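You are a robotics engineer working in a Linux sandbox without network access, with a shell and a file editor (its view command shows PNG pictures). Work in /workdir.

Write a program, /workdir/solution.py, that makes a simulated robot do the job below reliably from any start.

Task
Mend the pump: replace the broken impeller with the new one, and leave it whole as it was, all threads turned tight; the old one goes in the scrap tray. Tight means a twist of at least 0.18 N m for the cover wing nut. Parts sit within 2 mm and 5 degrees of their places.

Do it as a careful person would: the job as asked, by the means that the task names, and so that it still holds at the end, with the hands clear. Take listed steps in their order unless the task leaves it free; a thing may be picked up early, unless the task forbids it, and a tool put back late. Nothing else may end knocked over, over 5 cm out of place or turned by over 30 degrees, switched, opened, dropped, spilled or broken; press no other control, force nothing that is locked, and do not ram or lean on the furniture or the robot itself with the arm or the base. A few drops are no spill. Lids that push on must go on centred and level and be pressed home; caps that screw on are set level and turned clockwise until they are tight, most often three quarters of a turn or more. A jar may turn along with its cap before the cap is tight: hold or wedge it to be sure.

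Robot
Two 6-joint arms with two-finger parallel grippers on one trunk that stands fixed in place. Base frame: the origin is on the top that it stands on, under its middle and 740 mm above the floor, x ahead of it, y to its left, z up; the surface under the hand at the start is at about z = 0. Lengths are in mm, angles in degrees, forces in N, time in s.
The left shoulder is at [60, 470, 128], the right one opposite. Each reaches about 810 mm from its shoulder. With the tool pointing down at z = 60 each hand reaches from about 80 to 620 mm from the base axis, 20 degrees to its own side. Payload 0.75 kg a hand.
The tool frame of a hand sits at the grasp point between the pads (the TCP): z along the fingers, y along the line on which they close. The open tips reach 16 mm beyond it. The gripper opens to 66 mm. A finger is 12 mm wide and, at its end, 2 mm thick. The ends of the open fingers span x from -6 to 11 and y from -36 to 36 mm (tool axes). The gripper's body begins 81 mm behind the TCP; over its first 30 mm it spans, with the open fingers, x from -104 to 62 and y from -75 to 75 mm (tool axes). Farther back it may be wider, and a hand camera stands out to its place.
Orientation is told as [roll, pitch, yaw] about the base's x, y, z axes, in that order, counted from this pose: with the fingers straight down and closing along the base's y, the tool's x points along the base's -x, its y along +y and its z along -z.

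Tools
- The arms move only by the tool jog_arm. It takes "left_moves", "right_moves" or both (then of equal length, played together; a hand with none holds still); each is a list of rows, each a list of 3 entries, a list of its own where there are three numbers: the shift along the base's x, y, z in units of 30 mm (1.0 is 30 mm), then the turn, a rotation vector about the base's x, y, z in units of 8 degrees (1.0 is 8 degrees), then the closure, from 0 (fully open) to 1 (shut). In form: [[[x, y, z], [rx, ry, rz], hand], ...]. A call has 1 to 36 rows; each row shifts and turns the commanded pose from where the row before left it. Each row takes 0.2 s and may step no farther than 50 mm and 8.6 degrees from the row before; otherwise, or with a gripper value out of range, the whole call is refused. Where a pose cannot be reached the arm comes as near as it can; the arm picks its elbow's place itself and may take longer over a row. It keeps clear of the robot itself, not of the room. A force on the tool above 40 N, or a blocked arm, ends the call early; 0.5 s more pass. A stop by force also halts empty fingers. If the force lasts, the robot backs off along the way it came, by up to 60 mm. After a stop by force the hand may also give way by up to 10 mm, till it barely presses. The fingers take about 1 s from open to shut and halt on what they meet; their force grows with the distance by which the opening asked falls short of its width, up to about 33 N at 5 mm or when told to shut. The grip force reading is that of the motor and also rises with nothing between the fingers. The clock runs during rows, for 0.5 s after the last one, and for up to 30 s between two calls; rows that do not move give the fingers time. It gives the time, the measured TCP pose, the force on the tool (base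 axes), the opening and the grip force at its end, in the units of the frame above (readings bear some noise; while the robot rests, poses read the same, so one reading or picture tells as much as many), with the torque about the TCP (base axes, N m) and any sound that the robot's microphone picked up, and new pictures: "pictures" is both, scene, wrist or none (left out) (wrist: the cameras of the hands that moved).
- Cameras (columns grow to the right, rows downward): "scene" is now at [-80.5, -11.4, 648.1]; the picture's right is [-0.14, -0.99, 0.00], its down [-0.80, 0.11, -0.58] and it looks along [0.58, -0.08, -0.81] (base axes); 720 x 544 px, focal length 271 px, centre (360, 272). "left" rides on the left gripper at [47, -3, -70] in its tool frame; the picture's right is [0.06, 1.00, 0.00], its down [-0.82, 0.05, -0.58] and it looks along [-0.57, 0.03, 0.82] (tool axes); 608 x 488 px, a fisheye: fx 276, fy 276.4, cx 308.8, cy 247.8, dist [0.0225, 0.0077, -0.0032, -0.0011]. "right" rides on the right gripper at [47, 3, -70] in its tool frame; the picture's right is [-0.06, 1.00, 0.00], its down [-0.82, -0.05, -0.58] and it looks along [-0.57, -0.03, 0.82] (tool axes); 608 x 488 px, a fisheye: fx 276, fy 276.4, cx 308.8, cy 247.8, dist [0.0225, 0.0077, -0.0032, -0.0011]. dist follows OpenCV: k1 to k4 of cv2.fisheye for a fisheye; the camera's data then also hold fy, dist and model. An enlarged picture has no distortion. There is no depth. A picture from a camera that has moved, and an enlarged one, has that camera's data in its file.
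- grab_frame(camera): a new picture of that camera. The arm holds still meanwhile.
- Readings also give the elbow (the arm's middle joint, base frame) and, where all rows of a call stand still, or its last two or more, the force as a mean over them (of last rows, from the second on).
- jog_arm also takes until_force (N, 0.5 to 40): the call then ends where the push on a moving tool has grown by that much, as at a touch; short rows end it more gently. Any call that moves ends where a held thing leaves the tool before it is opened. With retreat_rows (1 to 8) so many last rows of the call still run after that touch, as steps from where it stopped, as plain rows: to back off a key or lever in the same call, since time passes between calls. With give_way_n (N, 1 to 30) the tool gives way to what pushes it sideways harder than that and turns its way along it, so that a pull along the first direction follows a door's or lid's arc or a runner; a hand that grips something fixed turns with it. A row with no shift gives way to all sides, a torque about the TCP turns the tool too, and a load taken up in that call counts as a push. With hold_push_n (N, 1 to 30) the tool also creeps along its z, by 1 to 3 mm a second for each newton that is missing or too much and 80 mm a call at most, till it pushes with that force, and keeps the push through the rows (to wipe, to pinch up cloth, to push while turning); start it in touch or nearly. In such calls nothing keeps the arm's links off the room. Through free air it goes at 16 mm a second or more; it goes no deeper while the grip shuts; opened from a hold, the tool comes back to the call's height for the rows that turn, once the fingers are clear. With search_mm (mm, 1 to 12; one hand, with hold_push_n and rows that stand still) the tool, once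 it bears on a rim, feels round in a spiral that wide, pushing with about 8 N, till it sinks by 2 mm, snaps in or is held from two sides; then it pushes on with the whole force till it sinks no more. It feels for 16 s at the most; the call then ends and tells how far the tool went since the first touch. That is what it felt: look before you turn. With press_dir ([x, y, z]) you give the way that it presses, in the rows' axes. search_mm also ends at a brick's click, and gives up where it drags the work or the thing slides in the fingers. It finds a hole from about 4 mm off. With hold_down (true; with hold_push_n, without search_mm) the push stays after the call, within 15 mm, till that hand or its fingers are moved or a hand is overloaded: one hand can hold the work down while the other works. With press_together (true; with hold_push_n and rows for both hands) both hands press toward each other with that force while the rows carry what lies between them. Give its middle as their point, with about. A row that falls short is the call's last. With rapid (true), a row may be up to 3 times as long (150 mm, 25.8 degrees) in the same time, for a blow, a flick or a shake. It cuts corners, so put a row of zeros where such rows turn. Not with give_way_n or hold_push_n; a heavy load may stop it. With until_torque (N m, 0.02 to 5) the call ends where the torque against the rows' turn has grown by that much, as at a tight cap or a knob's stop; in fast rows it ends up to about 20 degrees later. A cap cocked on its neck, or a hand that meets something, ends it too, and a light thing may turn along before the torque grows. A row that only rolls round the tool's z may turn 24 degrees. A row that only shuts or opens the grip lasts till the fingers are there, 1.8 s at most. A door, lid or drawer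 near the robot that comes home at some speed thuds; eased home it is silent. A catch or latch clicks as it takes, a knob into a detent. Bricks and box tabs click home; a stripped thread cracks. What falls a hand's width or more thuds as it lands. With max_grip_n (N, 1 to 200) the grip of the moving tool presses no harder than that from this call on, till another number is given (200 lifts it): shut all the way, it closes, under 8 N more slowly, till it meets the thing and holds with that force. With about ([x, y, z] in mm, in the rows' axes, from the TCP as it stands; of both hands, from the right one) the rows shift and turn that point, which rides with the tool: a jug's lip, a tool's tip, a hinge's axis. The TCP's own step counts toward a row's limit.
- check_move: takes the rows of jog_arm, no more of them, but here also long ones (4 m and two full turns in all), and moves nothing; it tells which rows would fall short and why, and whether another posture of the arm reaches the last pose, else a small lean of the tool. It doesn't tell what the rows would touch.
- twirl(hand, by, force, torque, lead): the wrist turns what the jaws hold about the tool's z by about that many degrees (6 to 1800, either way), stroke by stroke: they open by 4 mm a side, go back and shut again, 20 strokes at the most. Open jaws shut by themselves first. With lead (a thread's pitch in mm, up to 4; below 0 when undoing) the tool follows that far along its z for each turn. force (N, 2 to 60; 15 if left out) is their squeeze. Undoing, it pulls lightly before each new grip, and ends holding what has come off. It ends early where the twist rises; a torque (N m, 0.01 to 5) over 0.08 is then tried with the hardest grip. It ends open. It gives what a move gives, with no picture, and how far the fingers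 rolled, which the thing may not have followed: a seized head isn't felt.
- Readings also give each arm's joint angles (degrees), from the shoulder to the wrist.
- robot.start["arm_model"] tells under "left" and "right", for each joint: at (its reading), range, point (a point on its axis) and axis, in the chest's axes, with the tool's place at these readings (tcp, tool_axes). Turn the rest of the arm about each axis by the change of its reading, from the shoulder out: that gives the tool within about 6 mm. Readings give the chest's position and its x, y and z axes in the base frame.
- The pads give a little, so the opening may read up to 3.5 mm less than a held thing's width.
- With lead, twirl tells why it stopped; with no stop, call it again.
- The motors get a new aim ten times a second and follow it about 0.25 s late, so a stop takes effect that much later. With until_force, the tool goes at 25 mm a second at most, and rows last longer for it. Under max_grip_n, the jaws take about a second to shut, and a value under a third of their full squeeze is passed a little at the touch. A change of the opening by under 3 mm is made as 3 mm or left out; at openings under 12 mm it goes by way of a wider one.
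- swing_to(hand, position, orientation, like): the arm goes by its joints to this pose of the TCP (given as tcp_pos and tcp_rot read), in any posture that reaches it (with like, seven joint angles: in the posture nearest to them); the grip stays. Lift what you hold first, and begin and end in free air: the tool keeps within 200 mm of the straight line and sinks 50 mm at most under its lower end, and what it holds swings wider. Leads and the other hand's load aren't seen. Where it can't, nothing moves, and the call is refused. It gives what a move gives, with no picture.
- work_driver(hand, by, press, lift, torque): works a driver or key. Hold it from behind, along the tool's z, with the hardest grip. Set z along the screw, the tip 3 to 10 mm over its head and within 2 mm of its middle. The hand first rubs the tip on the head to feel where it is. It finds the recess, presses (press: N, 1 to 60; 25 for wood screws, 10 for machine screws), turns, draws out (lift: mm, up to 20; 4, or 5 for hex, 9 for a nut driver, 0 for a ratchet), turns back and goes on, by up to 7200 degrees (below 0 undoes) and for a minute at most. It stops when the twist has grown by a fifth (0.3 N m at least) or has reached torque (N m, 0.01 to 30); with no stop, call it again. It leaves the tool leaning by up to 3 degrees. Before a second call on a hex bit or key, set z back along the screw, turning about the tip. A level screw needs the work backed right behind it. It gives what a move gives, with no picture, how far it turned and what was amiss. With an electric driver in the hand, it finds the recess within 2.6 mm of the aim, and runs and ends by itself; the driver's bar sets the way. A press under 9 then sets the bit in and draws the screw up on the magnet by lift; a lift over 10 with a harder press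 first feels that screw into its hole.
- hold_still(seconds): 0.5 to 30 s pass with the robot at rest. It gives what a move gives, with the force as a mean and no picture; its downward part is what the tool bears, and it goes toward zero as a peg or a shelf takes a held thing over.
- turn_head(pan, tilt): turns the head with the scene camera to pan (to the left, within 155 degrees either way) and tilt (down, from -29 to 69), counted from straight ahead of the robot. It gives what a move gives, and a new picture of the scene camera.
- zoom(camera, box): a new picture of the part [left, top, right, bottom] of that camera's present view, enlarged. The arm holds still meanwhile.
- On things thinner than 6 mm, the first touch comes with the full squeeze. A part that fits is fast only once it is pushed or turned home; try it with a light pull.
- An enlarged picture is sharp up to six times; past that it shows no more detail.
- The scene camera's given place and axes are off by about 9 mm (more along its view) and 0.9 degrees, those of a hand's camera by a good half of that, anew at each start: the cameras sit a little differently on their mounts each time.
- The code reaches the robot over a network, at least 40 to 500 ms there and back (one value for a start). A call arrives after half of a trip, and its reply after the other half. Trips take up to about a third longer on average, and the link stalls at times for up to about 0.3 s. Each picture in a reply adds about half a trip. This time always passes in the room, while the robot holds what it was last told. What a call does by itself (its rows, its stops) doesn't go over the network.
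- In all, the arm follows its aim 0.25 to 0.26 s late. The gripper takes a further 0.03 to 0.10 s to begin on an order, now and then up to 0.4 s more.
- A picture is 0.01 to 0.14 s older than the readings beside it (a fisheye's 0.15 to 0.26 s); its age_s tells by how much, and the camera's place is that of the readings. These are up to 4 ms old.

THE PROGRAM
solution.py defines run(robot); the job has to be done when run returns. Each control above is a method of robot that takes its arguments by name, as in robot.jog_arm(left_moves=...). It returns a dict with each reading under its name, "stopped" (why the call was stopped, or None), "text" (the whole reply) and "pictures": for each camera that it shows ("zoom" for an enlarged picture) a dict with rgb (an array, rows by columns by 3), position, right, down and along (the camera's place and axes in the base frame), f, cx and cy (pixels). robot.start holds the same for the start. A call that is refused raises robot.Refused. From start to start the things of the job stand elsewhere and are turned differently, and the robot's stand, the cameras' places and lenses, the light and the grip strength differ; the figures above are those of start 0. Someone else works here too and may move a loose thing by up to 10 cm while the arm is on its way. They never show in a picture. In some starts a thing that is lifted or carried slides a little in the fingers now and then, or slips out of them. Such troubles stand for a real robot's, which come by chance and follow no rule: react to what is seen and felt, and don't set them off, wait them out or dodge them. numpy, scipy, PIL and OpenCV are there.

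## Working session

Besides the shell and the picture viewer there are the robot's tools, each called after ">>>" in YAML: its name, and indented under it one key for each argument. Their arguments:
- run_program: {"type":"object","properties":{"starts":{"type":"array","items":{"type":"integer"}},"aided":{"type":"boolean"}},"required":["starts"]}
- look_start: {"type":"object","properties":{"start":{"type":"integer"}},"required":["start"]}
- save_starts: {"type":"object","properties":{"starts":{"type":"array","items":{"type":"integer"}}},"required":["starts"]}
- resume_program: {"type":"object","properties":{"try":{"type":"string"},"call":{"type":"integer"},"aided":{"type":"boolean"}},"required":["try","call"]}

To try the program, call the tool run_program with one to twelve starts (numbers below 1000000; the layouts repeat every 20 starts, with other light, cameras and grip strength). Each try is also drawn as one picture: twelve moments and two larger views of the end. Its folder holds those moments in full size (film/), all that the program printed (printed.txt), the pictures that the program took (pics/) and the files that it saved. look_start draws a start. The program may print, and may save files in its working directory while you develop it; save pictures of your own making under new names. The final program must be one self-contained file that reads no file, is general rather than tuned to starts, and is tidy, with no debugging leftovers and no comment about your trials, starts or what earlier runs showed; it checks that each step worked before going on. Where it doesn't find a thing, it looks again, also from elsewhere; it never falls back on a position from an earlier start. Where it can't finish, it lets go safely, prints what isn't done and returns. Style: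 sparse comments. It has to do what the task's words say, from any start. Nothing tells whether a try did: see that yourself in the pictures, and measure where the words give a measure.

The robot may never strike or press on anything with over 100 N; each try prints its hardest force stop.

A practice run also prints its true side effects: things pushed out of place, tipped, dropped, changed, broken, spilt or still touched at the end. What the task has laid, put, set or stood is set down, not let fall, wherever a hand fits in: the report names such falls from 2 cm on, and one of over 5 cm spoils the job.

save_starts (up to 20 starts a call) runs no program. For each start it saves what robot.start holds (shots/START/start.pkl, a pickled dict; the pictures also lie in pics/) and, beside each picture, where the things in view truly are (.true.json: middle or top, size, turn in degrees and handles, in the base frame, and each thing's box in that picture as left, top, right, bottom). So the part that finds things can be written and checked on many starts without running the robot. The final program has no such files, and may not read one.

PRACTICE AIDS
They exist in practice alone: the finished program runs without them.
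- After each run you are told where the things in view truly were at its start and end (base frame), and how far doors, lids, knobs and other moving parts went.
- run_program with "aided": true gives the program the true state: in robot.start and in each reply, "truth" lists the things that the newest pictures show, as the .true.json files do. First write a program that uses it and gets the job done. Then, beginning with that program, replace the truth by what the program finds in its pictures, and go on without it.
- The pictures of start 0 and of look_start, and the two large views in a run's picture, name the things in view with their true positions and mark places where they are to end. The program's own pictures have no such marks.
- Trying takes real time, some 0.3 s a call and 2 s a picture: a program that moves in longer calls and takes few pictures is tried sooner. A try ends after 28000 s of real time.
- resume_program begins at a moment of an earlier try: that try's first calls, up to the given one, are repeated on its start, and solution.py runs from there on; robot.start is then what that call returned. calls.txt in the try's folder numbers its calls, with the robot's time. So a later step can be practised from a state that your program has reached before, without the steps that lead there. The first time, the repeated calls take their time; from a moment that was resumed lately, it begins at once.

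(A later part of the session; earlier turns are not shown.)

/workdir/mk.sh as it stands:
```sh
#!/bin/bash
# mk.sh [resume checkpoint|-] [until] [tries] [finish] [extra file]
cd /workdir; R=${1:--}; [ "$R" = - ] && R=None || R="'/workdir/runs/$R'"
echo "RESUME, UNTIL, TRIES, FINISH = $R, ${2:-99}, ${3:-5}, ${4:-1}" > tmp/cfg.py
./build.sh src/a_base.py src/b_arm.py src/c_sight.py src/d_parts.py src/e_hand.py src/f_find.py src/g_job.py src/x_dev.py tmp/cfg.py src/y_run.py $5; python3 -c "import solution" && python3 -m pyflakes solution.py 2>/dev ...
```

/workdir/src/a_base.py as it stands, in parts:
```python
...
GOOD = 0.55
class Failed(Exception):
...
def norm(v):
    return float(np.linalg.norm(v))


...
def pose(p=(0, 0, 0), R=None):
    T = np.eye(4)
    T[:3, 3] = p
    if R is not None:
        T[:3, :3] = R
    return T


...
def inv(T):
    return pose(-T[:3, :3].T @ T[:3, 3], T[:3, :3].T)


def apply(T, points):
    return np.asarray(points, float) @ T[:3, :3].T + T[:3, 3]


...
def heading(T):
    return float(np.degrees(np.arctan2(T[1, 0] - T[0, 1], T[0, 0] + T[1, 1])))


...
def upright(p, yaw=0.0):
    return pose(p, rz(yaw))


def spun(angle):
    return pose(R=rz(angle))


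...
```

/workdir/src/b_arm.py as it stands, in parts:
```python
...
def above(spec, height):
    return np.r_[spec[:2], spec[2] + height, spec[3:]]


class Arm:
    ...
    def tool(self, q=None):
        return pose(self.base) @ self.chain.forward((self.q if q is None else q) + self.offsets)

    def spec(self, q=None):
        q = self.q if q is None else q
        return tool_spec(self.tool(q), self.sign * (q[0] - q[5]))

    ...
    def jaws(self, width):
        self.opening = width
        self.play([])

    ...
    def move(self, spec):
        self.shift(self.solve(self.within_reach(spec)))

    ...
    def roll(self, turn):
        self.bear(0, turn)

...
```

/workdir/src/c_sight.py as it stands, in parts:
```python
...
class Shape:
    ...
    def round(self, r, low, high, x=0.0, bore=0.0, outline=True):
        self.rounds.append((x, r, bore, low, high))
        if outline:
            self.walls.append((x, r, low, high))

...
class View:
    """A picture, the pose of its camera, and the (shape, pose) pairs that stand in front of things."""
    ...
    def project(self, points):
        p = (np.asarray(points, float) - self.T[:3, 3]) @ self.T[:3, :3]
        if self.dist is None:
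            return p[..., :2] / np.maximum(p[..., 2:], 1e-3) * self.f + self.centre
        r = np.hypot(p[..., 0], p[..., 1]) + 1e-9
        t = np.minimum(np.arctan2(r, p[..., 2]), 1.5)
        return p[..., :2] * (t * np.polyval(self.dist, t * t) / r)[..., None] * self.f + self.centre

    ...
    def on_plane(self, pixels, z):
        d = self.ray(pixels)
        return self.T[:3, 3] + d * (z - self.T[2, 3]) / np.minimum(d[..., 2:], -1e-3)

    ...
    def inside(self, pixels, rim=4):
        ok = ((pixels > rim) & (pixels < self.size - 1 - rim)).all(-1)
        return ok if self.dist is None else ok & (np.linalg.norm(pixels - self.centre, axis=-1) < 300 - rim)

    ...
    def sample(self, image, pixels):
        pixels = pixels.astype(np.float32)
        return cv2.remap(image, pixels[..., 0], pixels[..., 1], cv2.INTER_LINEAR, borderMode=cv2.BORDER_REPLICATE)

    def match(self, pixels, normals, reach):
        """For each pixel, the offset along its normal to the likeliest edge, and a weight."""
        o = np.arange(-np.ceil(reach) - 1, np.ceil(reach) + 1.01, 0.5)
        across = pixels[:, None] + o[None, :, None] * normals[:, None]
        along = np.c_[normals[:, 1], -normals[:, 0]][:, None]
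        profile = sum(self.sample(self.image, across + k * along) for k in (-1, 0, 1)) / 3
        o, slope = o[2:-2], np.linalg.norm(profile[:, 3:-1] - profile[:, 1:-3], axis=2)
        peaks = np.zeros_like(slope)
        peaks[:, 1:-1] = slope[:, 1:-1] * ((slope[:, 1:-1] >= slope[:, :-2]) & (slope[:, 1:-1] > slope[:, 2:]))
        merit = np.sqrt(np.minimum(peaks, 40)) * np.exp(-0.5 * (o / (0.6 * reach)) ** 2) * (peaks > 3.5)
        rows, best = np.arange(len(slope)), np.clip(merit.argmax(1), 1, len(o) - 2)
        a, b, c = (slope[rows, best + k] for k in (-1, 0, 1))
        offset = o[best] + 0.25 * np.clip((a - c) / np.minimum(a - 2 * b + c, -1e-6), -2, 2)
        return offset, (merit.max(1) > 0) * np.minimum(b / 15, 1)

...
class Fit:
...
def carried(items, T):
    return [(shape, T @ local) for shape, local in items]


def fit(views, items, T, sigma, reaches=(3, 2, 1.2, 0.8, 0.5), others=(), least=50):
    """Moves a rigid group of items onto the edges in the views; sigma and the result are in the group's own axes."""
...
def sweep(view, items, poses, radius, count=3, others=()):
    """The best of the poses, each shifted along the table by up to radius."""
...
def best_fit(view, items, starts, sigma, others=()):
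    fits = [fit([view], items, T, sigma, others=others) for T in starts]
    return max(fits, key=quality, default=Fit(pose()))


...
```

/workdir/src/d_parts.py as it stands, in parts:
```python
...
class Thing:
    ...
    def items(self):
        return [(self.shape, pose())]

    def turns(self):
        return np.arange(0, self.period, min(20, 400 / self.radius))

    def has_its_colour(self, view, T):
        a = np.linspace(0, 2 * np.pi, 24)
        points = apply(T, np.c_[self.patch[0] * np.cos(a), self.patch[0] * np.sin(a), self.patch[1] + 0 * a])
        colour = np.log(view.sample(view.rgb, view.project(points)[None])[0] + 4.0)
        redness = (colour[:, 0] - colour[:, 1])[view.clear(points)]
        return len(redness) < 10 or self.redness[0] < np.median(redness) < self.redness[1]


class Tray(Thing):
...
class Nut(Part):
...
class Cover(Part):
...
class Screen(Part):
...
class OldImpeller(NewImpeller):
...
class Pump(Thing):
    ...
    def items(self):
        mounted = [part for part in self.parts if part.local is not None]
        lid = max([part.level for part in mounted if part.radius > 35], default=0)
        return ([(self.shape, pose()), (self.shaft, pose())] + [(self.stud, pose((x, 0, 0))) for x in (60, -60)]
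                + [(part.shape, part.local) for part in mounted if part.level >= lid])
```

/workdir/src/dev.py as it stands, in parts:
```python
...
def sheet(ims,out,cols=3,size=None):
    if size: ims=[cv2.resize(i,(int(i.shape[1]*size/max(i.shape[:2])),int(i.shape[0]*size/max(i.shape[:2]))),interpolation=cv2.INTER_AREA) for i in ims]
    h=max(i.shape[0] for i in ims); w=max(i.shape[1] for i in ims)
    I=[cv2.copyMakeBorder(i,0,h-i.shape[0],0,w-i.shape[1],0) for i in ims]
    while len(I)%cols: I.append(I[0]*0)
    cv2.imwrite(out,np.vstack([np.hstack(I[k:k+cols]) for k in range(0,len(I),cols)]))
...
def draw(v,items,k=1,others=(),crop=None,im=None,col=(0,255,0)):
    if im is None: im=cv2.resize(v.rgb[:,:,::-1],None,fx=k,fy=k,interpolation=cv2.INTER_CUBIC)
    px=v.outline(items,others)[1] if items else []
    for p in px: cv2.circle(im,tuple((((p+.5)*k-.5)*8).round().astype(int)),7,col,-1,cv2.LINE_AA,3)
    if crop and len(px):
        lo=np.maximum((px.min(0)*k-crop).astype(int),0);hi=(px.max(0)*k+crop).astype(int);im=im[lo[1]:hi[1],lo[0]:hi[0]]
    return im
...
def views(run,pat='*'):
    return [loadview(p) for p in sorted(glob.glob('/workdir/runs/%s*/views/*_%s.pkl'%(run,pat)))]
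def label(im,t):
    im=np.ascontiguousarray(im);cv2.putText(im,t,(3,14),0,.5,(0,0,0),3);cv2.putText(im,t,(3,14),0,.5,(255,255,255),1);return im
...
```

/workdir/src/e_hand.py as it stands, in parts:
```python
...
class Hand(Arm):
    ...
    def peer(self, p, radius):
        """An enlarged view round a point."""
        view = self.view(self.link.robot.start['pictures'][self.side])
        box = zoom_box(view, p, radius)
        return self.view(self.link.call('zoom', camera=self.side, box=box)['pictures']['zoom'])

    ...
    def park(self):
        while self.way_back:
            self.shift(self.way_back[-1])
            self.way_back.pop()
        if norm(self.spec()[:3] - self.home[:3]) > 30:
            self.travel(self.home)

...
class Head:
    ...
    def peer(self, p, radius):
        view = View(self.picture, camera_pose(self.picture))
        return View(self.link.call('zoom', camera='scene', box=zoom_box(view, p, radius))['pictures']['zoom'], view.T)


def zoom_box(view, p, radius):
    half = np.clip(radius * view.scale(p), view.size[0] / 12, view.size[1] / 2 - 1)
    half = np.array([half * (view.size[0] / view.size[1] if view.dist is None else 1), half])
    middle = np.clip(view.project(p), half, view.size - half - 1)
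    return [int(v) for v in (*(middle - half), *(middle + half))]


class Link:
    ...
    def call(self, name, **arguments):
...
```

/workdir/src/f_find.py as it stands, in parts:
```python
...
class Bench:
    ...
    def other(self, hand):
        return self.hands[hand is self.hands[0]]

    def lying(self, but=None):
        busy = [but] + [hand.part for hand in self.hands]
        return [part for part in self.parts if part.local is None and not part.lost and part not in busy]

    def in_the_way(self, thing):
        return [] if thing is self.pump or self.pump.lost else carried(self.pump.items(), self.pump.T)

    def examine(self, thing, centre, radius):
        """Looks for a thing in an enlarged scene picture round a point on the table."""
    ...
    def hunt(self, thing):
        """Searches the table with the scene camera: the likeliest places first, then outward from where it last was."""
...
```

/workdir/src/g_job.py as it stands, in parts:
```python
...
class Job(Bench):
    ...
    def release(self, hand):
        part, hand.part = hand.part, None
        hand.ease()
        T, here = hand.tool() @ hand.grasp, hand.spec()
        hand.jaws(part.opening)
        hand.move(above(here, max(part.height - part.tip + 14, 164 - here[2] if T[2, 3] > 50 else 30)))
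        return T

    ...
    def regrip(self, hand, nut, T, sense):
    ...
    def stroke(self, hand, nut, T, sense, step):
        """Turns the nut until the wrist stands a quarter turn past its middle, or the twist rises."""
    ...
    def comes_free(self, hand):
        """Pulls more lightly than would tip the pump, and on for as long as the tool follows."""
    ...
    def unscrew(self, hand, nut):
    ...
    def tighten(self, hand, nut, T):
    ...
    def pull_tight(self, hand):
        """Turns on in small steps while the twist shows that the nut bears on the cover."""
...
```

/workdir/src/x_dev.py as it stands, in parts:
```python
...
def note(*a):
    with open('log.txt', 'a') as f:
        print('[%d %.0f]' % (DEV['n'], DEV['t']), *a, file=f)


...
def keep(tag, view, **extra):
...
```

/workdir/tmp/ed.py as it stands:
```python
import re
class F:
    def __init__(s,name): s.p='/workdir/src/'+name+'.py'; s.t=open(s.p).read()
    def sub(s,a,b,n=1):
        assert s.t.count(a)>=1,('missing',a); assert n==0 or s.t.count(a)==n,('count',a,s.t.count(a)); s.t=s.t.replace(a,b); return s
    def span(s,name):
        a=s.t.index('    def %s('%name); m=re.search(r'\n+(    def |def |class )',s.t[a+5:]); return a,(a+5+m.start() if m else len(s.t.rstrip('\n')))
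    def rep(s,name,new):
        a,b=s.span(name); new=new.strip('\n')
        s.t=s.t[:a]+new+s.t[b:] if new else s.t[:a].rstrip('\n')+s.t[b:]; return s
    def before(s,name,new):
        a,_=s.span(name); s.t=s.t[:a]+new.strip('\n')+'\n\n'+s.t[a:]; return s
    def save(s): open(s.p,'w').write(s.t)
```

```bash
cd /workdir; for f in runs/034_start6 runs/035*; do echo $f; grep -h "seated\| down \| held " $f/log.txt | sed -E 's/([0-9]\.[0-9])[0-9]+/\1/g; s/ +/ /g; s/\[ /[/g' | cut -d' ' -f3- | grep -v "held" | cut -c1-60 | tr '\n' ';'; echo; done; grep -h " held " runs/03[45]*/log.txt | sed -E 's/\[ +/[/g; s/ +/ /g' | awk '{for(i=1;i<=NF;i++) if($i ~ /^\[-?[0-9]+\./){q=$(i-1); x=substr($i,2); y=$(i+1); z=$(i+2); if(q<0.72||x*x+y*y+z*z>2.5) print; break}}' | cut -c1-110
```

```text
runs/034_start6
down [0.5 -0.7 0.3 -0.2 0.0 -0.0] [2.4 2.4 10.6];seated new impeller [-0.4 0.3 0.2 -0. -0.1 1.4] 1.4;seated red cap [-0.4 0.0 -0.5 0.6 0.6 119.0] 0.0;down [0.1 -0.6 0.7 0.0 -0.1 -0.0] [6.1 8.8 0.7];seated lint screen [-0.0 0.0 -0.1 0.0 -0.3 0.1 ] 0.1;down [0.1 0.3 2.9 0.3 -0.0 -0.0] [2.3 5. 1.5];seated cover [-0.9 0.4 -0.6 -0.0 -0.0 0.0] 0.0;
runs/035_start21

runs/035_start25
down [0.2 0.0 0.6 -0.0 0.0 -0.0] [1.1 -2.2 12.2];seated new impeller [-0.0 0.0 -1.4 -0.0 0.0 60.7] 0.7;seated red cap [0.4 0.1 -1.2 0.1 0. -114.0] -0.0;down [0.3 -0.0 0.4 0.0 0.0 0.1 ] [8.1 -11.7 4.4];seated lint screen [-0.0 -0.4 -0.8 0.2 0.0 0.3] 0.3;down [-0.2 -0.2 1.1 -0.0 0.0 0.0] [4.8 -6.8 2.7];seated cover [-0.5 -0.1 -0.4 -0.0 -0.0 -0.1] -0.1;TROUBLE the wing nut is not down on the cover;TROUBLE the wing nut is not down on the cover;TROUBLE the wing nut is not down on the cover;TROUBLE the wing nut is not down on the cover;TROUBLE the wing nut is not down on the cover;
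runs/035_start35
down [0.3 -0.1 1.2 0.1 -0.0 -0.0] [1.1 -1.8 13.5];seated new impeller [0.1 0.0 -3.9 -0.0 0.1 63.8] 3.8;seated red cap [-0.1 -0.2 -0.6 0.5 -0.6 -116.1] -0.1;down [-0.0 -0.3 0.7 -0.0 -0.1 -0.0] [1.1 -4.8 5.8];seated lint screen [-0.2 -0.3 -3.2 -0.1 0.3 0.1 ] 0.1;down [0.1 -0.2 0.2 -0.2 -0.0 0.0] [2.1 -3.2 11.7];seated cover [0.1 -0.0 -4.1 0.1 0.1 -0.2] -0.2;seated cover [0.4 0.2 -2.9 0.1 0.0 -0.1] -0.1;TROUBLE the wing nut is not down on the cover;TROUBLE the wing nut is not down on the cover;TROUBLE the wing nut is not down on the cover;TROUBLE the wing nut is not down on the cover;TROUBLE the wing nut is not down on the cover;
runs/035_start36
down [0.0 0.1 -0.1 -0.3 0.1 -0.1] [1.7 0.7 10.2];seated new impeller [0.3 -0.3 -0.0 -0.2 -0.0 -179.3 ] 0.6;seated red cap [0.3 -0.0 0.1 -0.9 -0.6 127.0] 0.0;down [-0.1 0.3 0.3 0.0 0.0 -0.0] [4.3 7.2 4.9];seated lint screen [0.3 -0.5 -0.0 -0.0 0.5 -0.0] -0.0;down [0.1 0.0 -0.6 0.1 -0.1 0.0] [-0.2 -3. 4.4];seated cover [-0.2 -0.0 0.0 -0.2 -0.2 -0.1] -0.1;
runs/035_start40
down [-0.3 -0.3 -0.4 -0.1 0.0 -0.0] [1.1 4.8 11.7];seated new impeller [0.1 0.3 0.5 -0. -0.2 0.6 ] 0.6;seated red cap [0.5 0.2 -1.2 0.1 -0.2 -145.8] 0.1;down [-0.1 0.3 0.4 0.1 0.0 0.0] [4.2 15.8 4. ];seated lint screen [0.9 -0.1 0.1 0.1 -0.6 0.3] 0.3;down [0.1 -0.2 -0.4 0.0 0.0 -0.1] [1.1 -3.3 8.3];seated cover [-0.1 -0.2 -0.6 0.0 -0.0 -0.1] -0.1;TROUBLE the wing nut is not down on the cover;TROUBLE the wing nut is not down on the cover;TROUBLE the wing nut is not down on the cover;
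runs/035_start42
down [-0.1 -0.4 -0.0 -0.1 -0.0 0.0] [1.1 4. 10.5];seated new impeller [-0.5 -0.1 -4.2 0.0 -0.0 -0.0] -0.0;seated new impeller [-0.5 0.1 0.9 0.1 -0.1 -0.0] -0.0;seated red cap [-0.0 -0.3 -2.4 0.1 -0.0 142.4] 0.4;down [-0.3 -0.3 0.5 0.0 -0.0 0.0] [8.2 -17.3 2.3];seated lint screen [-0.7 -0.4 -0.2 -0.0 0.2 0.0] 0.0;down [0.7 -0.2 1.7 0.0 -0.1 -0.0] [2.8 5.2 4.8];seated cover [0.1 -0.6 -1.8 0.1 -0.0 -0.0] -0.0;TROUBLE the wing nut is not down on the cover;TROUBLE the wing nut is not down on the cover;TROUBLE the wing nut is not down on the cover;TROUBLE the wing nut is not down on the cover;TROUBLE the wing nut is not down on the cover;
[344 460] held lint screen 0.76 [0.71 -0.24 -1.95 -0.03 0.44 -0.11] width 12.5
[308 448] held wing nut 0.96 [-0.25 0.05 -2.59 0.12 0.01 0.04] width 14.4
[351 502] held lint screen 0.77 [0.22 -0.06 -1.87 0.02 0.51 -0.05] width 12.5
[292 481] held wing nut 0.99 [0.21 0.1 2.11 -0.01 0.84 0.36] width 14.3
[368 586] held red cap 0.93 [0.05 -0.08 2.31 0.28 0.95 -0.01] width 16.7
[390 617] held broken impeller 0.89 [0.17 0.01 2.04 0.08 -0.05 0. ] width 15.8
[477 748] held red cap 0.97 [-0.41 0.09 1.81 -0.05 -0.29 -0.12] width 16.5
```

```bash
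cd /workdir; cat > tmp/p1.py <<'E'
import sys; sys.path.insert(0,'/workdir/tmp')
from ed import F
F('a_base').sub("import itertools\n","import itertools\nimport time\n").save()
F('e_hand').sub("""    def look(self):
        return self.view(self.link.call('grab_frame', camera=self.side)['pictures'][self.side])
""","""    def snapshot(self):
        time.sleep(PICTURE_AGE)
        return self.link.call('grab_frame', camera=self.side)['pictures'][self.side]

    def look(self):
        return self.view(self.snapshot())
""").sub("""        box = zoom_box(view, p, radius)
""","""        box = zoom_box(view, p, radius)
        time.sleep(PICTURE_AGE)
""").sub("shots.append((self.link.call('grab_frame', camera=self.side)['pictures'][self.side], self.q))","shots.append((self.snapshot(), self.q))").save()
F('a_base').sub("GOOD = 0.55\n","GOOD, SURE = 0.55, 0.8\nPICTURE_AGE = 0.35\n").save()
F('c_sight').sub("if found.quality < 0.8:","if found.quality < SURE:").save()
F('d_parts').sub("""    level, entry, tip, opening, width, ahead, bite = 110, 8.2, 2.2, 43, 14.3, 0.1, 1.2
""","""    level, entry, tip, opening, width, ahead, bite = 110, 8.2, 2.2, 43, 14.3, 0.1, 1.2
    thread, undone = 6.1, 0.0
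""").save()
F('f_find').rep('examine','''    def examine(self, thing, centre, radius):
        """Looks for a thing in an enlarged scene picture round a point on the table."""
        view = self.head.peer(centre + [0, 0, thing.height / 2], radius + 1.3 * thing.radius)
        others = self.in_the_way(thing)
        starts = sweep(view, thing.items(), [upright(centre, angle) for angle in thing.turns()], radius, 4, others)
        found = best_fit(view, thing.items(), starts, [10, 10, 8, 1, 1, 8], others)
        keep('examine', view, thing=type(thing).__name__, T=found.T, quality=found.quality)
        note('examine', thing.name, centre, round(found.quality, 2), found.T[:3, 3], round(heading(found.T)), thing.has_its_colour(view, found.T))
        middle = np.array([0, 0, 0.6 * thing.height])
        T = upright(view.on_plane(view.project(apply(found.T, middle)), middle[2] + thing.floor) - middle, heading(found.T))
        taken = [part.T for part in self.lying(thing)] + thing.decoys
        plausible = (abs(found.T[2, 3]) < 18 and thing.has_its_colour(view, found.T)
                     and all(norm(other[:2, 3] - T[:2, 3]) > 15 for other in taken))
        return Fit(T, found.quality * plausible)
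''').rep('hunt','''    def hunt(self, thing):
        """Searches the table with the scene camera: the likeliest places first, then outward from where it last was."""
        for hand in self.hands:
            hand.park()
        grid = np.array(list(itertools.product(range(-40, 500, 100), range(-400, 401, 100), [2])), float)
        grid = grid[np.argsort(np.linalg.norm(grid - thing.T[:3, 3], axis=1))]
        for turn in ({}, {'pan': 25, 'tilt': 60}, {'pan': -25, 'tilt': 60}):
            view, places, best = self.head.look(**turn), [], Fit(thing.T)
            if thing.radius > 20:
                poses = [upright((250, y, 0), angle) for y in (-220, 220) for angle in range(0, min(thing.period, 180), 12)]
                likely = sweep(view, thing.items(), poses, 220, 12, self.in_the_way(thing))
                places = [(T[:3, 3] + [0, 0, 2], 20) for T in likely if thing.has_its_colour(view, T)]
            for centre, radius in places + [(centre, 55) for centre in grid if view.inside(view.project(centre))]:
                best = max(best, self.examine(thing, centre, radius), key=quality)
                if best.quality > thing.sure:
                    break
            if best.quality > GOOD:
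                thing.T, thing.lost, thing.vouched = best.T, False, best.quality > thing.sure
                return
        thing.decoys = []
        raise Failed('the %s cannot be found' % thing.name)

    def miss(self, thing):
        """A thing is not where it was thought to be; a doubtful find is not taken for it again."""
        thing.lost, thing.decoys = True, thing.decoys + [thing.T] * (not thing.vouched)
        return Failed('the %s is not where it was' % thing.name)
''').sub("""            self.pump.lost = True
            raise Failed('the pump is not where it was')
""","""            raise self.miss(self.pump)
""").save()
F('d_parts').sub("""    redness, patch, floor = (-9, 9), (0, 0), 0

    def __init__(self):
        self.T, self.lost = pose((250, 0, 0)), True
""","""    redness, patch, floor, sure = (-9, 9), (0, 0), 0, 0.75

    def __init__(self):
        self.T, self.lost, self.vouched, self.decoys = pose((250, 0, 0)), True, True, []
""").sub("    redness, patch = (0.5, 9), (35, 4)\n","    redness, patch, sure = (0.5, 9), (35, 4), 0.6\n").save()
F('g_job').sub("""                part.lost = True
                raise Failed('the %s is not where it was' % part.name)
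""","""                raise self.miss(part)
""").sub("""                self.tray.lost = True
                raise Failed('the scrap tray is not where it was')
""","""                raise self.miss(self.tray)
""").sub("""        part.local = inv(self.pump.T) @ self.release(hand)
""","""        part.local = part.seat @ spun(heading(inv(self.pump.T) @ self.release(hand)))
""").sub("or not -4 < off[2] < 1.7 or","or off[2] > 1.8 or").sub("""        turned = hand.spec()[5] - start[5]
""","""        turned = hand.spec()[5] - start[5]
        nut.undone += turned / 360
""").sub("""            if T[2, 3] > nut.level + 5.2 and self.comes_free(hand):""","""            if max(nut.undone, T[2, 3] - nut.level) > nut.thread - 0.7 and self.comes_free(hand):""").sub("""        hand.part, T = None, hand.tool() @ hand.grasp
""","""        hand.part, T = None, hand.tool() @ hand.grasp
        nut.undone = nut.thread + (hand.spec()[5] - middle - 160) / 360
""").rep('tighten','''    def tighten(self, hand, nut, T):
        for _ in range(20):
            T, bears = self.stroke(hand, nut, T, -1, 18 if nut.undone < 0.8 else 65)
            if bears and self.pull_tight(hand):
                break
            T = self.regrip(hand, nut, T, -1)
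        else:
            raise Failed('the wing nut does not get tight')
        note('tight', nut.undone)
        hand.roll(3)
        hand.jaws(nut.opening)
        hand.move(above(hand.spec(), 35))
        if nut.undone > 0.8:
            self.unscrew(hand, nut)
            raise Failed('the wing nut jams before it is down on the cover')
''').save()
E
python3 tmp/p1.py; grep -h "examine" runs/03[45]*/log.txt | sed -E 's/\[[^]]*\]//g' | awk '{$1="";print}' | sed -E 's/ -?[0-9]+ (True|False)/ \1/' | sort | uniq -c
```

```text
      1  broken impeller 0.17 False
      1  broken impeller 0.25 True
      1  broken impeller 0.27 False
      1  broken impeller 0.28 False
      1  broken impeller 0.38 True
      1  broken impeller 0.42 True
      1  broken impeller 0.47 True
      1  broken impeller 0.82 True
      1  broken impeller 0.93 True
      1  broken impeller 0.97 True
      1  new impeller 0.6 True
      1  new impeller 0.68 True
      1  new impeller 0.8 True
      1  new impeller 0.84 True
      1  new impeller 0.87 True
      1  new impeller 0.89 True
      1  new impeller 0.9 True
      2  new impeller 0.93 True
      1  pump 0.75 True
      1  pump 0.76 True
      2  pump 0.89 True
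      1  pump 0.9 True
      1  pump 0.91 True
      2  pump 0.92 True
      1  scrap tray 0.12 False
      1  scrap tray 0.14 False
      1  scrap tray 0.18 False
      4  scrap tray 0.19 False
      2  scrap tray 0.2 False
      1  scrap tray 0.21 False
      2  scrap tray 0.22 False
      2  scrap tray 0.24 False
      2  scrap tray 0.25 False
      6  scrap tray 0.26 False
      1  scrap tray 0.27 False
      1  scrap tray 0.28 False
      3  scrap tray 0.29 False
      2  scrap tray 0.3 False
      2  scrap tray 0.31 False
      3  scrap tray 0.33 False
      1  scrap tray 0.34 False
      1  scrap tray 0.35 True
      2  scrap tray 0.38 False
      1  scrap tray 0.4 False
      1  scrap tray 0.41 True
      2  scrap tray 0.42 False
      2  scrap tray 0.43 False
      1  scrap tray 0.45 False
      1  scrap tray 0.46 False
      1  scrap tray 0.48 True
      1  scrap tray 0.49 True
      1  scrap tray 0.5 False
      1  scrap tray 0.51 False
      1  scrap tray 0.51 True
      2  scrap tray 0.52 False
      2  scrap tray 0.53 True
      1  scrap tray 0.55 True
      1  scrap tray 0.56 False
      1  scrap tray 0.56 True
      1  scrap tray 0.59 True
      1  scrap tray 0.6 False
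      1  scrap tray 0.62 False
      1  scrap tray 0.63 True
      1  scrap tray 0.66 False
      3  scrap tray 0.67 True
      1  scrap tray 0.68 True
      2  scrap tray 0.74 True
      1  scrap tray 0.91 True
```

```bash
cd /workdir; ./mk.sh - 99 5 1; grep -c "examine scrap" runs/03[45]*/log.txt; grep -h "examine scrap.*True" runs/03[45]*/log.txt | cut -c1-120; cat > tmp/t1.py <<'E'
from c1 import *
ims=[]
for r in sorted(glob.glob('runs/03[45]*')):
    vs=[v for v in views(os.path.basename(r),'examine') if v.extra['thing']=='Tray']
    v=max(vs,key=lambda v:v.extra['quality']*Tray().has_its_colour(v,v.extra['T']))
    ims.append(label(draw(v,carried(Tray().items(),v.extra['T'])),r[5:]+' %.2f'%v.extra['quality']))
sheet(ims,'tmp/a.jpg',4,480)
E
python3 tmp/t1.py
```

```text
runs/034_start5/log.txt:3
runs/034_start6/log.txt:1
runs/035_start21/log.txt:1
runs/035_start25/log.txt:1
runs/035_start35/log.txt:59
runs/035_start36/log.txt:3
runs/035_start40/log.txt:1
runs/035_start42/log.txt:1
[8 9] examine scrap tray [355.69 264.34   2.  ] 0.59 [356.08 262.07   4.24] 76 True
[403 526] examine scrap tray [358.64 264.34   2.  ] 0.67 [353.17 261.35   8.17] 77 True
[411 538] examine scrap tray [358.64 264.34   2.  ] 0.67 [353.16 261.34   8.18] 77 True
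[8 9] examine scrap tray [319.12 190.27   2.  ] 0.91 [322.88 191.1    0.51] 60 True
[8 10] examine scrap tray [299.12 173.88   2.  ] 0.74 [305.94 175.49  -3.26] 1 True
[8 9] examine scrap tray [336.98 252.42   2.  ] 0.63 [337.   248.7    6.36] 76 True
[8 8] examine scrap tray [362.21 239.97   2.  ] 0.55 [355.19 232.63   7.11] 3 True
[9 8] examine scrap tray [338.88 236.09   2.  ] 0.51 [353.77 235.28   8.52] 1 True
[10 8] examine scrap tray [324.4  236.09   2.  ] 0.41 [334.39 237.62   2.63] 2 True
[11 8] examine scrap tray [324.4  220.54   2.  ] 0.35 [342.44 242.63  -9.04] 4 True
[30 8] examine scrap tray [360. 200.   2.] 0.53 [359.97 238.93   1.32] 91 True
[45 8] examine scrap tray [360. 300.   2.] 0.53 [364.01 246.68  -3.84] 2 True
[67 102] examine scrap tray [367.05 246.03   2.  ] 0.68 [357.72 240.06  10.15] 3 True
[8 10] examine scrap tray [249.84 119.39   2.  ] 0.48 [248.52 121.32   2.53] 80 True
[9 10] examine scrap tray [238.29 107.83   2.  ] 0.49 [249.86 122.52   0.79] 80 True
[10 10] examine scrap tray [226.73 123.24   2.  ] 0.74 [247.78 123.57   1.81] 82 True
[8 9] examine scrap tray [278.27 233.22   2.  ] 0.56 [280.01 235.1   -1.75] 14 True
[8 9] examine scrap tray [319.7  188.53   2.  ] 0.67 [326.75 188.03  -3.09] 0 True
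```

View /workdir/tmp/a.jpg

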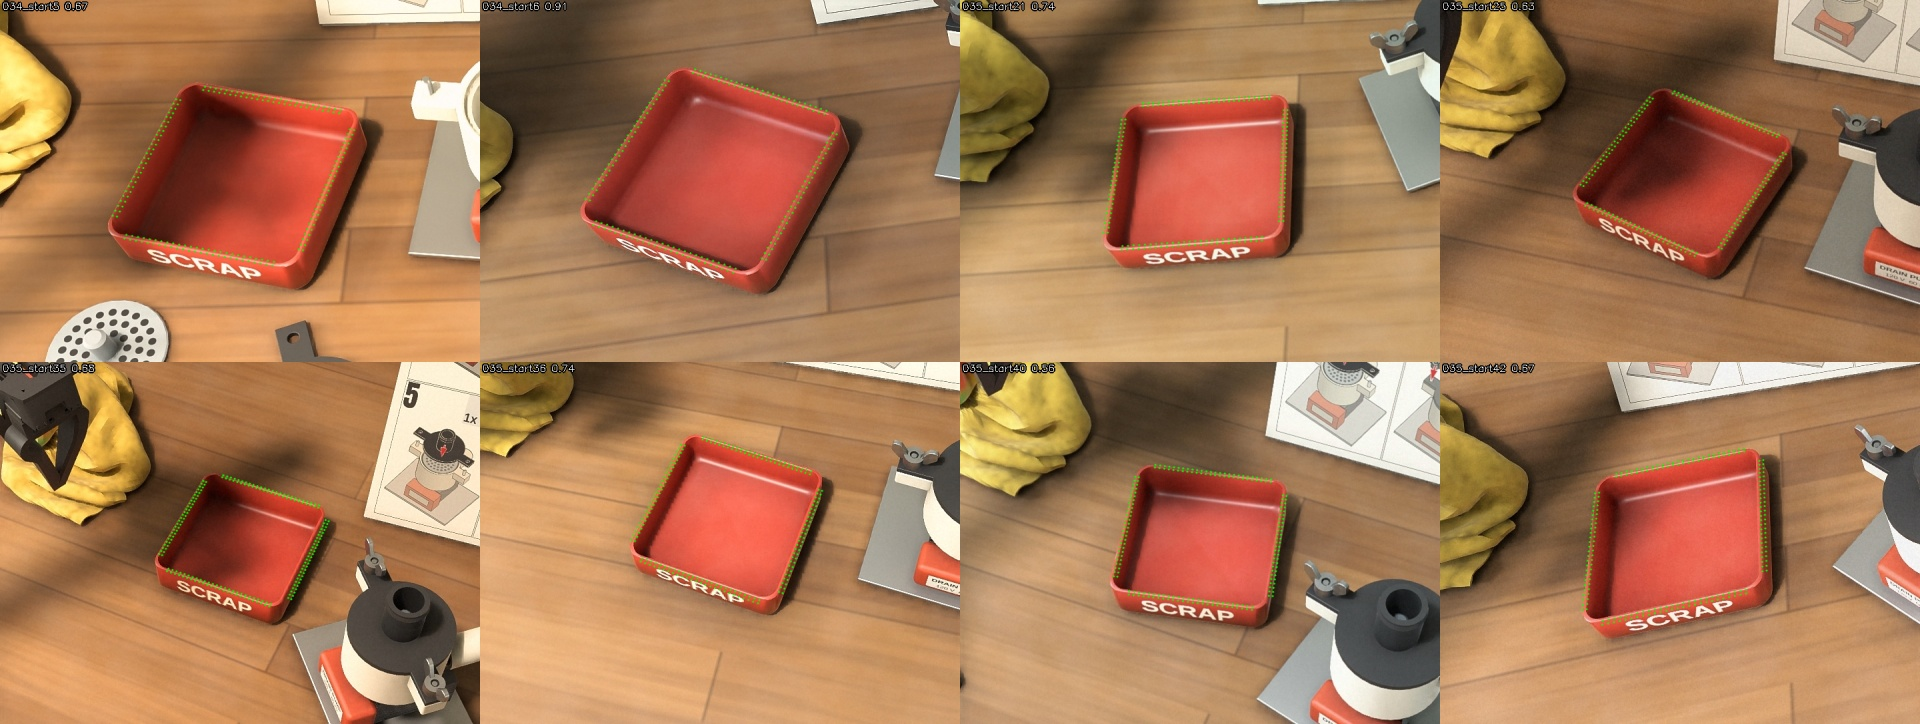

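```bash
cd /workdir; cat > tmp/t1.py <<'E'
from c1 import *
import re
for r in sorted(glob.glob('runs/03[45]*')):
    log={int(l[1:].split()[0]):l for l in open(r+'/log.txt') if ' examine ' in l}
    for v in views(os.path.basename(r),'examine'):
        t=getattr(S,v.extra['thing']); t=t([Nut(60),Nut(-60),Cover(),Screen()]) if t is Pump else t()
        if v.extra['quality']<0.35 or not t.has_its_colour(v,v.extra['T']): continue
        c=np.array(re.search(r'\] examine [a-z ]+\[([^]]*)\]',log[int(v.name[:4])]).group(1).split(),float)
        radius=55 if c[0]%10==0 else 20
        starts=sweep(v,t.items(),[upright(c,a) for a in t.turns()],radius,4)
        out=[];t0=time.time()
        for reaches in ((3,2,1.2,.8,.5),(8,5,3,2,1.2,.8,.5),(12,8,5,3,2,1.2,.8,.5)):
            f=max((fit([v],t.items(),T,[10,10,8,1,1,8],reaches) for T in starts),key=quality);out.append('%.2f %s'%(f.quality,f.T[:3,3].round()))
        print(r[5:],t.name,*out)
E
python3 tmp/t1.py
```

```text
034_start5 pump 0.90 [346.  61.  14.] 0.91 [346.  61.  14.] 0.90 [346.  61.  14.]
034_start5 scrap tray 0.58 [356. 262.   4.] 0.73 [348. 257.  17.] 0.72 [349. 257.  17.]
034_start5 new impeller 0.83 [ 401. -150.   17.] 0.83 [ 401. -150.   17.] 0.83 [ 401. -150.   17.]
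034_start5 scrap tray 0.67 [353. 261.   8.] 0.75 [350. 257.  15.] 0.75 [350. 257.  15.]
034_start5 scrap tray 0.68 [353. 261.   8.] 0.75 [350. 257.  15.] 0.81 [348. 257.  17.]
034_start6 pump 0.92 [337. -45.  -3.] 0.92 [337. -45.  -3.] 0.93 [337. -45.  -3.]
034_start6 scrap tray 0.92 [323. 191.   1.] 0.92 [323. 191.   1.] 0.92 [323. 191.   1.]
034_start6 new impeller 0.86 [ 334. -242.   -2.] 0.87 [ 334. -242.   -2.] 0.87 [ 334. -242.   -2.]
035_start21 pump 0.90 [371. -38.   2.] 0.89 [371. -38.   2.] 0.90 [371. -38.   2.]
035_start21 scrap tray 0.74 [306. 175.  -3.] 0.72 [304. 175.  -1.] 0.70 [296. 169.  12.]
035_start21 new impeller 0.40 [ 458. -107.   21.] 0.38 [ 459. -107.   20.] 0.36 [ 460. -107.   19.]
035_start25 pump 0.74 [331.  49.  17.] 0.89 [328.  49.  17.] 0.89 [328.  49.  17.]
035_start25 scrap tray 0.64 [336. 248.   8.] 0.65 [332. 247.  14.] 0.66 [331. 247.  14.]
035_start25 new impeller 0.89 [ 385. -162.   21.] 0.89 [ 385. -162.   21.] 0.89 [ 385. -162.   21.]
035_start25 broken impeller 0.46 [339. 251.   7.] 0.44 [339. 251.   7.] 0.71 [336. 249.  11.]
035_start25 broken impeller 0.34 [394. 428.   2.] 0.34 [394. 429.   1.] 0.35 [393. 427.   3.]
035_start25 broken impeller 0.75 [339. 251.   8.] 0.39 [341. 252.   5.] 0.72 [335. 249.  13.]
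035_start35 pump 0.75 [285.  62.  -8.] 0.89 [290.  65. -12.] 0.90 [290.  65. -12.]
035_start35 scrap tray 0.63 [362. 241.  -2.] 0.67 [365. 241.  -4.] 0.67 [365. 241.  -4.]
035_start35 scrap tray 0.61 [352. 231.  11.] 0.65 [361. 240.  -0.] 0.68 [349. 230.  15.]
035_start35 scrap tray 0.45 [348. 240.  -4.] 0.64 [348. 247. -18.] 0.62 [355. 249. -22.]
035_start35 scrap tray 0.55 [360. 239.   1.] 0.64 [365. 241.  -5.] 0.64 [365. 241.  -5.]
035_start35 scrap tray 0.53 [364. 247.  -4.] 0.75 [365. 244.  -5.] 0.77 [374. 246. -15.]
035_start35 scrap tray 0.66 [358. 240.  10.] 0.69 [364. 245.   3.] 0.69 [364. 245.   3.]
035_start35 new impeller 0.94 [ 375. -189.    1.] 0.93 [ 375. -189.    1.] 0.93 [ 375. -189.    1.]
035_start35 new impeller 0.93 [ 279. -172.   -0.] 0.93 [ 279. -172.   -0.] 0.93 [ 279. -172.   -0.]
035_start36 pump 0.92 [280. -77.  -6.] 0.92 [280. -77.  -6.] 0.92 [280. -77.  -6.]
035_start36 scrap tray 0.48 [249. 121.   2.] 0.67 [252. 122.  -5.] 0.66 [252. 122.  -5.]
035_start36 scrap tray 0.47 [250. 123.   1.] 0.50 [246. 120.   6.] 0.64 [252. 122.  -5.]
035_start36 scrap tray 0.73 [248. 124.   2.] 0.63 [252. 122.  -5.] 0.53 [248. 120.   1.]
035_start36 new impeller 0.89 [ 321. -268.   -1.] 0.89 [ 321. -268.   -1.] 0.88 [ 321. -268.   -1.]
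035_start36 broken impeller 0.41 [346. 398.   2.] 0.41 [346. 398.   1.] 0.42 [347. 399.   7.]
035_start36 broken impeller 0.93 [ 78. -68.  -3.] 0.93 [ 78. -68.  -3.] 0.94 [ 78. -68.  -3.]
035_start40 pump 0.91 [205.  50.  -2.] 0.91 [205.  50.  -2.] 0.91 [205.  50.  -2.]
035_start40 scrap tray 0.55 [280. 235.  -2.] 0.69 [281. 233.  -2.] 0.69 [281. 233.  -2.]
035_start40 new impeller 0.80 [ 324. -195.    3.] 0.81 [ 324. -194.    3.] 0.79 [ 324. -195.    3.]
035_start42 pump 0.86 [278. -16. -13.] 0.90 [278. -16. -14.] 0.90 [278. -16. -14.]
035_start42 scrap tray 0.70 [326. 188.  -3.] 0.69 [326. 188.  -3.] 0.69 [326. 188.  -2.]
035_start42 new impeller 0.68 [ 376. -252.   -5.] 0.89 [ 376. -252.   -5.] 0.89 [ 376. -252.   -5.]
035_start42 broken impeller 0.96 [339. 195. -15.] 0.96 [339. 195. -14.] 0.96 [339. 195. -14.]
```

```bash
cd /workdir; cat > tmp/p1.py <<'E'
import sys; sys.path.insert(0,'/workdir/tmp')
from ed import F
F('f_find').sub("""        found = best_fit(view, thing.items(), starts, [10, 10, 8, 1, 1, 8], others)
""","""        found = max((fit([view], thing.items(), T, [10, 10, 8, 1, 1, 8], reaches, others)
                     for T in starts for reaches in (NARROW, WIDE)), key=quality, default=Fit(pose()))
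""").sub("""        plausible = (abs(found.T[2, 3]) < 18 and thing.has_its_colour(view, found.T)
                     and all(norm(other[:2, 3] - T[:2, 3]) > 15 for other in taken))
""","""        plausible = thing.has_its_colour(view, found.T) and all(norm(other[:2, 3] - T[:2, 3]) > 15 for other in taken)
""").save()
F('c_sight').sub("reaches=(3, 2, 1.2, 0.8, 0.5), others","reaches=NARROW, others").save()
F('a_base').sub("PICTURE_AGE = 0.35\n","NARROW, WIDE = (3, 2, 1.2, 0.8, 0.5), (7, 4.5, 3, 2, 1.2, 0.8, 0.5)\nPICTURE_AGE = 0.35\n").save()
F('e_hand').sub("view, sigma, reaches = self.view(*shot), [30, 30, 30, 6, 6, 6], (6, 4, 3, 2, 1.2, 0.8, 0.5)","view, sigma = self.view(*shot), [30, 30, 30, 6, 6, 6]").sub("pump, sigma, reaches)]","pump, sigma, WIDE)]").sub("T, sigma, reaches) for T in starts]","T, sigma, WIDE) for T in starts]").sub("found.T, sigma, reaches) for","found.T, sigma, WIDE) for").save()
E
python3 tmp/p1.py; ./mk.sh - 99 5 1; grep -h "part broken" runs/03[45]*/log.txt | cut -c1-100; cat > tmp/t1.py <<'E'
from c1 import *
ims=[]
for r in sorted(glob.glob('runs/03[45]*')):
    for v in [v for v in views(os.path.basename(r),'part') if v.extra['thing']=='OldImpeller'][-1:]:
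        t=OldImpeller();T=v.extra['T']
        a = np.linspace(0, 2 * np.pi, 24);points = apply(T, np.c_[6 * np.cos(a), 6 * np.sin(a), 24 + 0 * a]);colour = np.log(v.sample(v.rgb, v.project(points)[None])[0] + 4.0)
        ims.append(label(draw(v,carried(t.items(),T)),r[5:]+' %.2f %.2f'%(v.extra['quality'],np.median(colour[:,0]-colour[:,1]))))
sheet(ims,'tmp/a.jpg',4,400)
E
python3 tmp/t1.py
```

```text
[426 557] part broken impeller 0.76 [-0.24 -0.66  1.53 -0.31 -0.04  3.17]
[430 643] part broken impeller 0.85 [-0.73  0.02 -0.3   0.11 -0.11 -2.36]
[433 654] part broken impeller 0.92 [ 1.76  5.21  0.15 -0.09 -0.35  0.08]
[454 680] part broken impeller 0.94 [ 0.19 -0.68  0.14 -0.17 -0.41 -0.01]
[411 679] part broken impeller 0.88 [-0.14 -0.89 -1.09 -0.12 -0.05  0.07]
[414 691] part broken impeller 0.58 [ 0.34 -1.35  1.14 -0.4  -0.04 -4.28]
[433 718] part broken impeller 0.94 [ 0.15  0.24 -0.23 -0.24 -0.17  0.07]
[413 577] part broken impeller 0.5 [ 0.84 -0.21 -0.1  -0.02 -0.19 -2.11]
[472 628] part broken impeller 0.94 [ 0.29 -0.08  1.19 -0.13 -0.21  6.23]
[397 624] part broken impeller 0.88 [ 0.06 -0.03  0.41  0.11 -0.14 -0.01]
[400 636] part broken impeller 0.07 [ -0.75 -24.24   0.63  -0.02  -0.09   0.01]
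[415 660] part broken impeller 0.88 [-1.01  0.   -1.8  -0.13 -0.48  0.23]
[435 686] part broken impeller 0.92 [ 0.29 -0.03 -0.1  -0.35 -0.18 -0.19]
[410 582] part broken impeller 0.93 [ 0.36 -0.25  0.62 -0.22 -0.25  2.71]
[414 556] part broken impeller 0.5 [ 0.49 -0.44  0.91 -0.15 -0.2   3.34]
```

View /workdir/tmp/a.jpg

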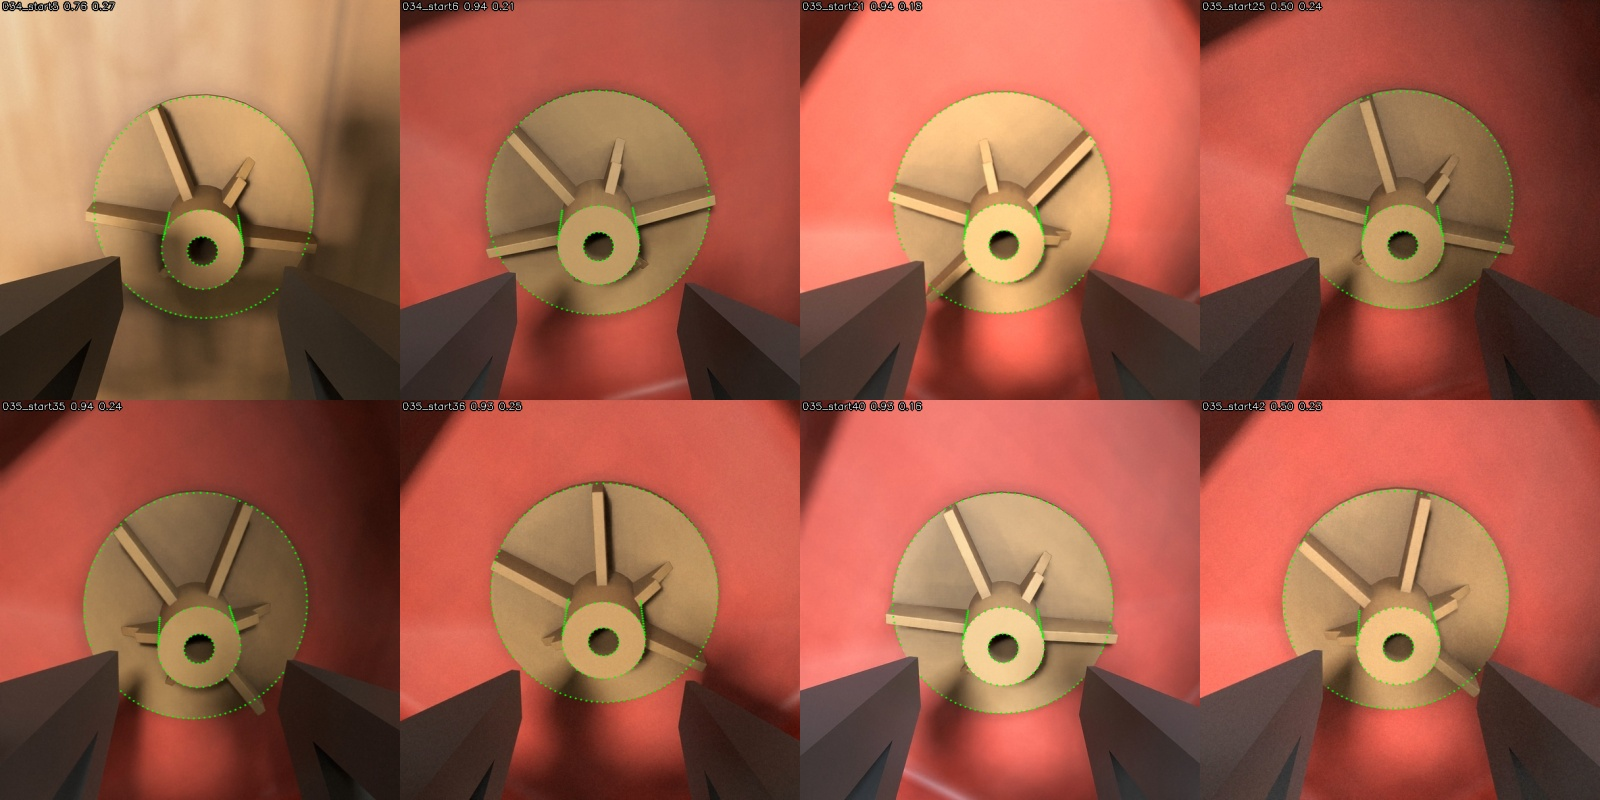

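```bash
cd /workdir; cat > tmp/t1.py <<'E'
from c1 import *
import inspect,textwrap,collections
src=textwrap.dedent(inspect.getsource(S.View.match))
def variant(expr):
    ns=dict(S.__dict__);exec(src.replace('(peaks > 3.5)','(peaks > %s)'%expr),ns);return ns['match']
V={e:variant(e) for e in ('3.5','2.5','2.0','1.5')}
res=collections.defaultdict(list)
for r in sorted(glob.glob('runs/03[45]*')):
    vs=views(os.path.basename(r),'part');cnt=collections.Counter();noise=[]
    for v in vs:
        n=v.extra['thing'];cnt[n]+=1
        if cnt[n]>3 or v.extra['quality']<0.3: continue
        t=getattr(S,n)();T=v.extra['T']
        dx=np.linalg.norm(v.image[:,1:]-v.image[:,:-1],axis=2);noise.append(np.median(dx))
        for e,m in V.items():
            S.View.match=m
            good=fit([v],t.items(),T,(4,4,1.5,.4,.4,8)).quality
            bad=max(fit([v],t.items(),pose(d)@T,(4,4,1.5,.4,.4,8)).quality for d in ((9,0,0),(0,9,0),(-7,-7,0)))
            res[n,e].append((good,bad))
    print(r,np.round(np.percentile(noise,[10,50,90]),2))
for k in sorted(res):
    a=np.array(res[k]);print(k,'true',np.sort(a[:,0])[:4].round(2),np.median(a[:,0]).round(2),'false',np.sort(a[:,1])[-4:].round(2),np.median(a[:,1]).round(2))
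E
python3 tmp/t1.py
```

```text
runs/034_start5 [0.56 0.67 0.88]
runs/034_start6 [0.53 0.7  0.79]
runs/035_start21 [0.54 0.68 0.75]
runs/035_start25 [0.82 1.19 1.41]
runs/035_start35 [0.64 0.74 1.  ]
runs/035_start36 [1.   1.17 1.36]
runs/035_start40 [0.53 0.69 1.19]
runs/035_start42 [0.54 0.91 1.19]
('Cap', '1.5') true [0.87 0.88 0.91 0.91] 0.93 false [0.23 0.27 0.28 0.31] 0.16
('Cap', '2.0') true [0.87 0.88 0.91 0.91] 0.93 false [0.23 0.27 0.28 0.31] 0.16
('Cap', '2.5') true [0.87 0.88 0.91 0.91] 0.93 false [0.23 0.27 0.28 0.31] 0.16
('Cap', '3.5') true [0.87 0.88 0.91 0.91] 0.93 false [0.23 0.27 0.28 0.31] 0.16
('Cover', '1.5') true [0.78 0.81 0.81 0.81] 0.84 false [0.29 0.3  0.3  0.32] 0.26
('Cover', '2.0') true [0.78 0.81 0.81 0.81] 0.84 false [0.29 0.3  0.3  0.32] 0.26
('Cover', '2.5') true [0.78 0.81 0.81 0.81] 0.84 false [0.29 0.3  0.3  0.32] 0.26
('Cover', '3.5') true [0.78 0.81 0.81 0.81] 0.84 false [0.29 0.3  0.3  0.32] 0.26
('NewImpeller', '1.5') true [0.79 0.88 0.89 0.89] 0.91 false [0.19 0.21 0.22 0.24] 0.14
('NewImpeller', '2.0') true [0.79 0.88 0.89 0.89] 0.91 false [0.19 0.21 0.22 0.24] 0.14
('NewImpeller', '2.5') true [0.79 0.88 0.89 0.89] 0.91 false [0.19 0.21 0.22 0.24] 0.14
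('NewImpeller', '3.5') true [0.79 0.88 0.89 0.89] 0.91 false [0.19 0.21 0.22 0.24] 0.14
('Nut', '1.5') true [0.84 0.9  0.91 0.91] 0.95 false [0.33 0.34 0.35 0.39] 0.27
('Nut', '2.0') true [0.84 0.9  0.91 0.91] 0.95 false [0.33 0.34 0.35 0.39] 0.27
('Nut', '2.5') true [0.84 0.9  0.91 0.91] 0.95 false [0.33 0.34 0.35 0.39] 0.27
('Nut', '3.5') true [0.84 0.9  0.91 0.91] 0.95 false [0.33 0.34 0.35 0.39] 0.27
('OldImpeller', '1.5') true [0.87 0.87 0.88 0.89] 0.92 false [0.13 0.13 0.13 0.14] 0.12
('OldImpeller', '2.0') true [0.87 0.87 0.88 0.89] 0.92 false [0.13 0.13 0.13 0.14] 0.12
('OldImpeller', '2.5') true [0.87 0.87 0.88 0.89] 0.92 false [0.13 0.13 0.13 0.14] 0.12
('OldImpeller', '3.5') true [0.87 0.87 0.88 0.89] 0.92 false [0.13 0.13 0.13 0.14] 0.12
('Screen', '1.5') true [0.83 0.85 0.88 0.9 ] 0.94 false [0.3  0.3  0.31 0.31] 0.24
('Screen', '2.0') true [0.83 0.85 0.88 0.9 ] 0.94 false [0.3  0.3  0.31 0.31] 0.24
('Screen', '2.5') true [0.83 0.85 0.88 0.9 ] 0.94 false [0.3  0.3  0.31 0.31] 0.24
('Screen', '3.5') true [0.83 0.85 0.88 0.9 ] 0.94 false [0.3  0.3  0.31 0.31] 0.24
```

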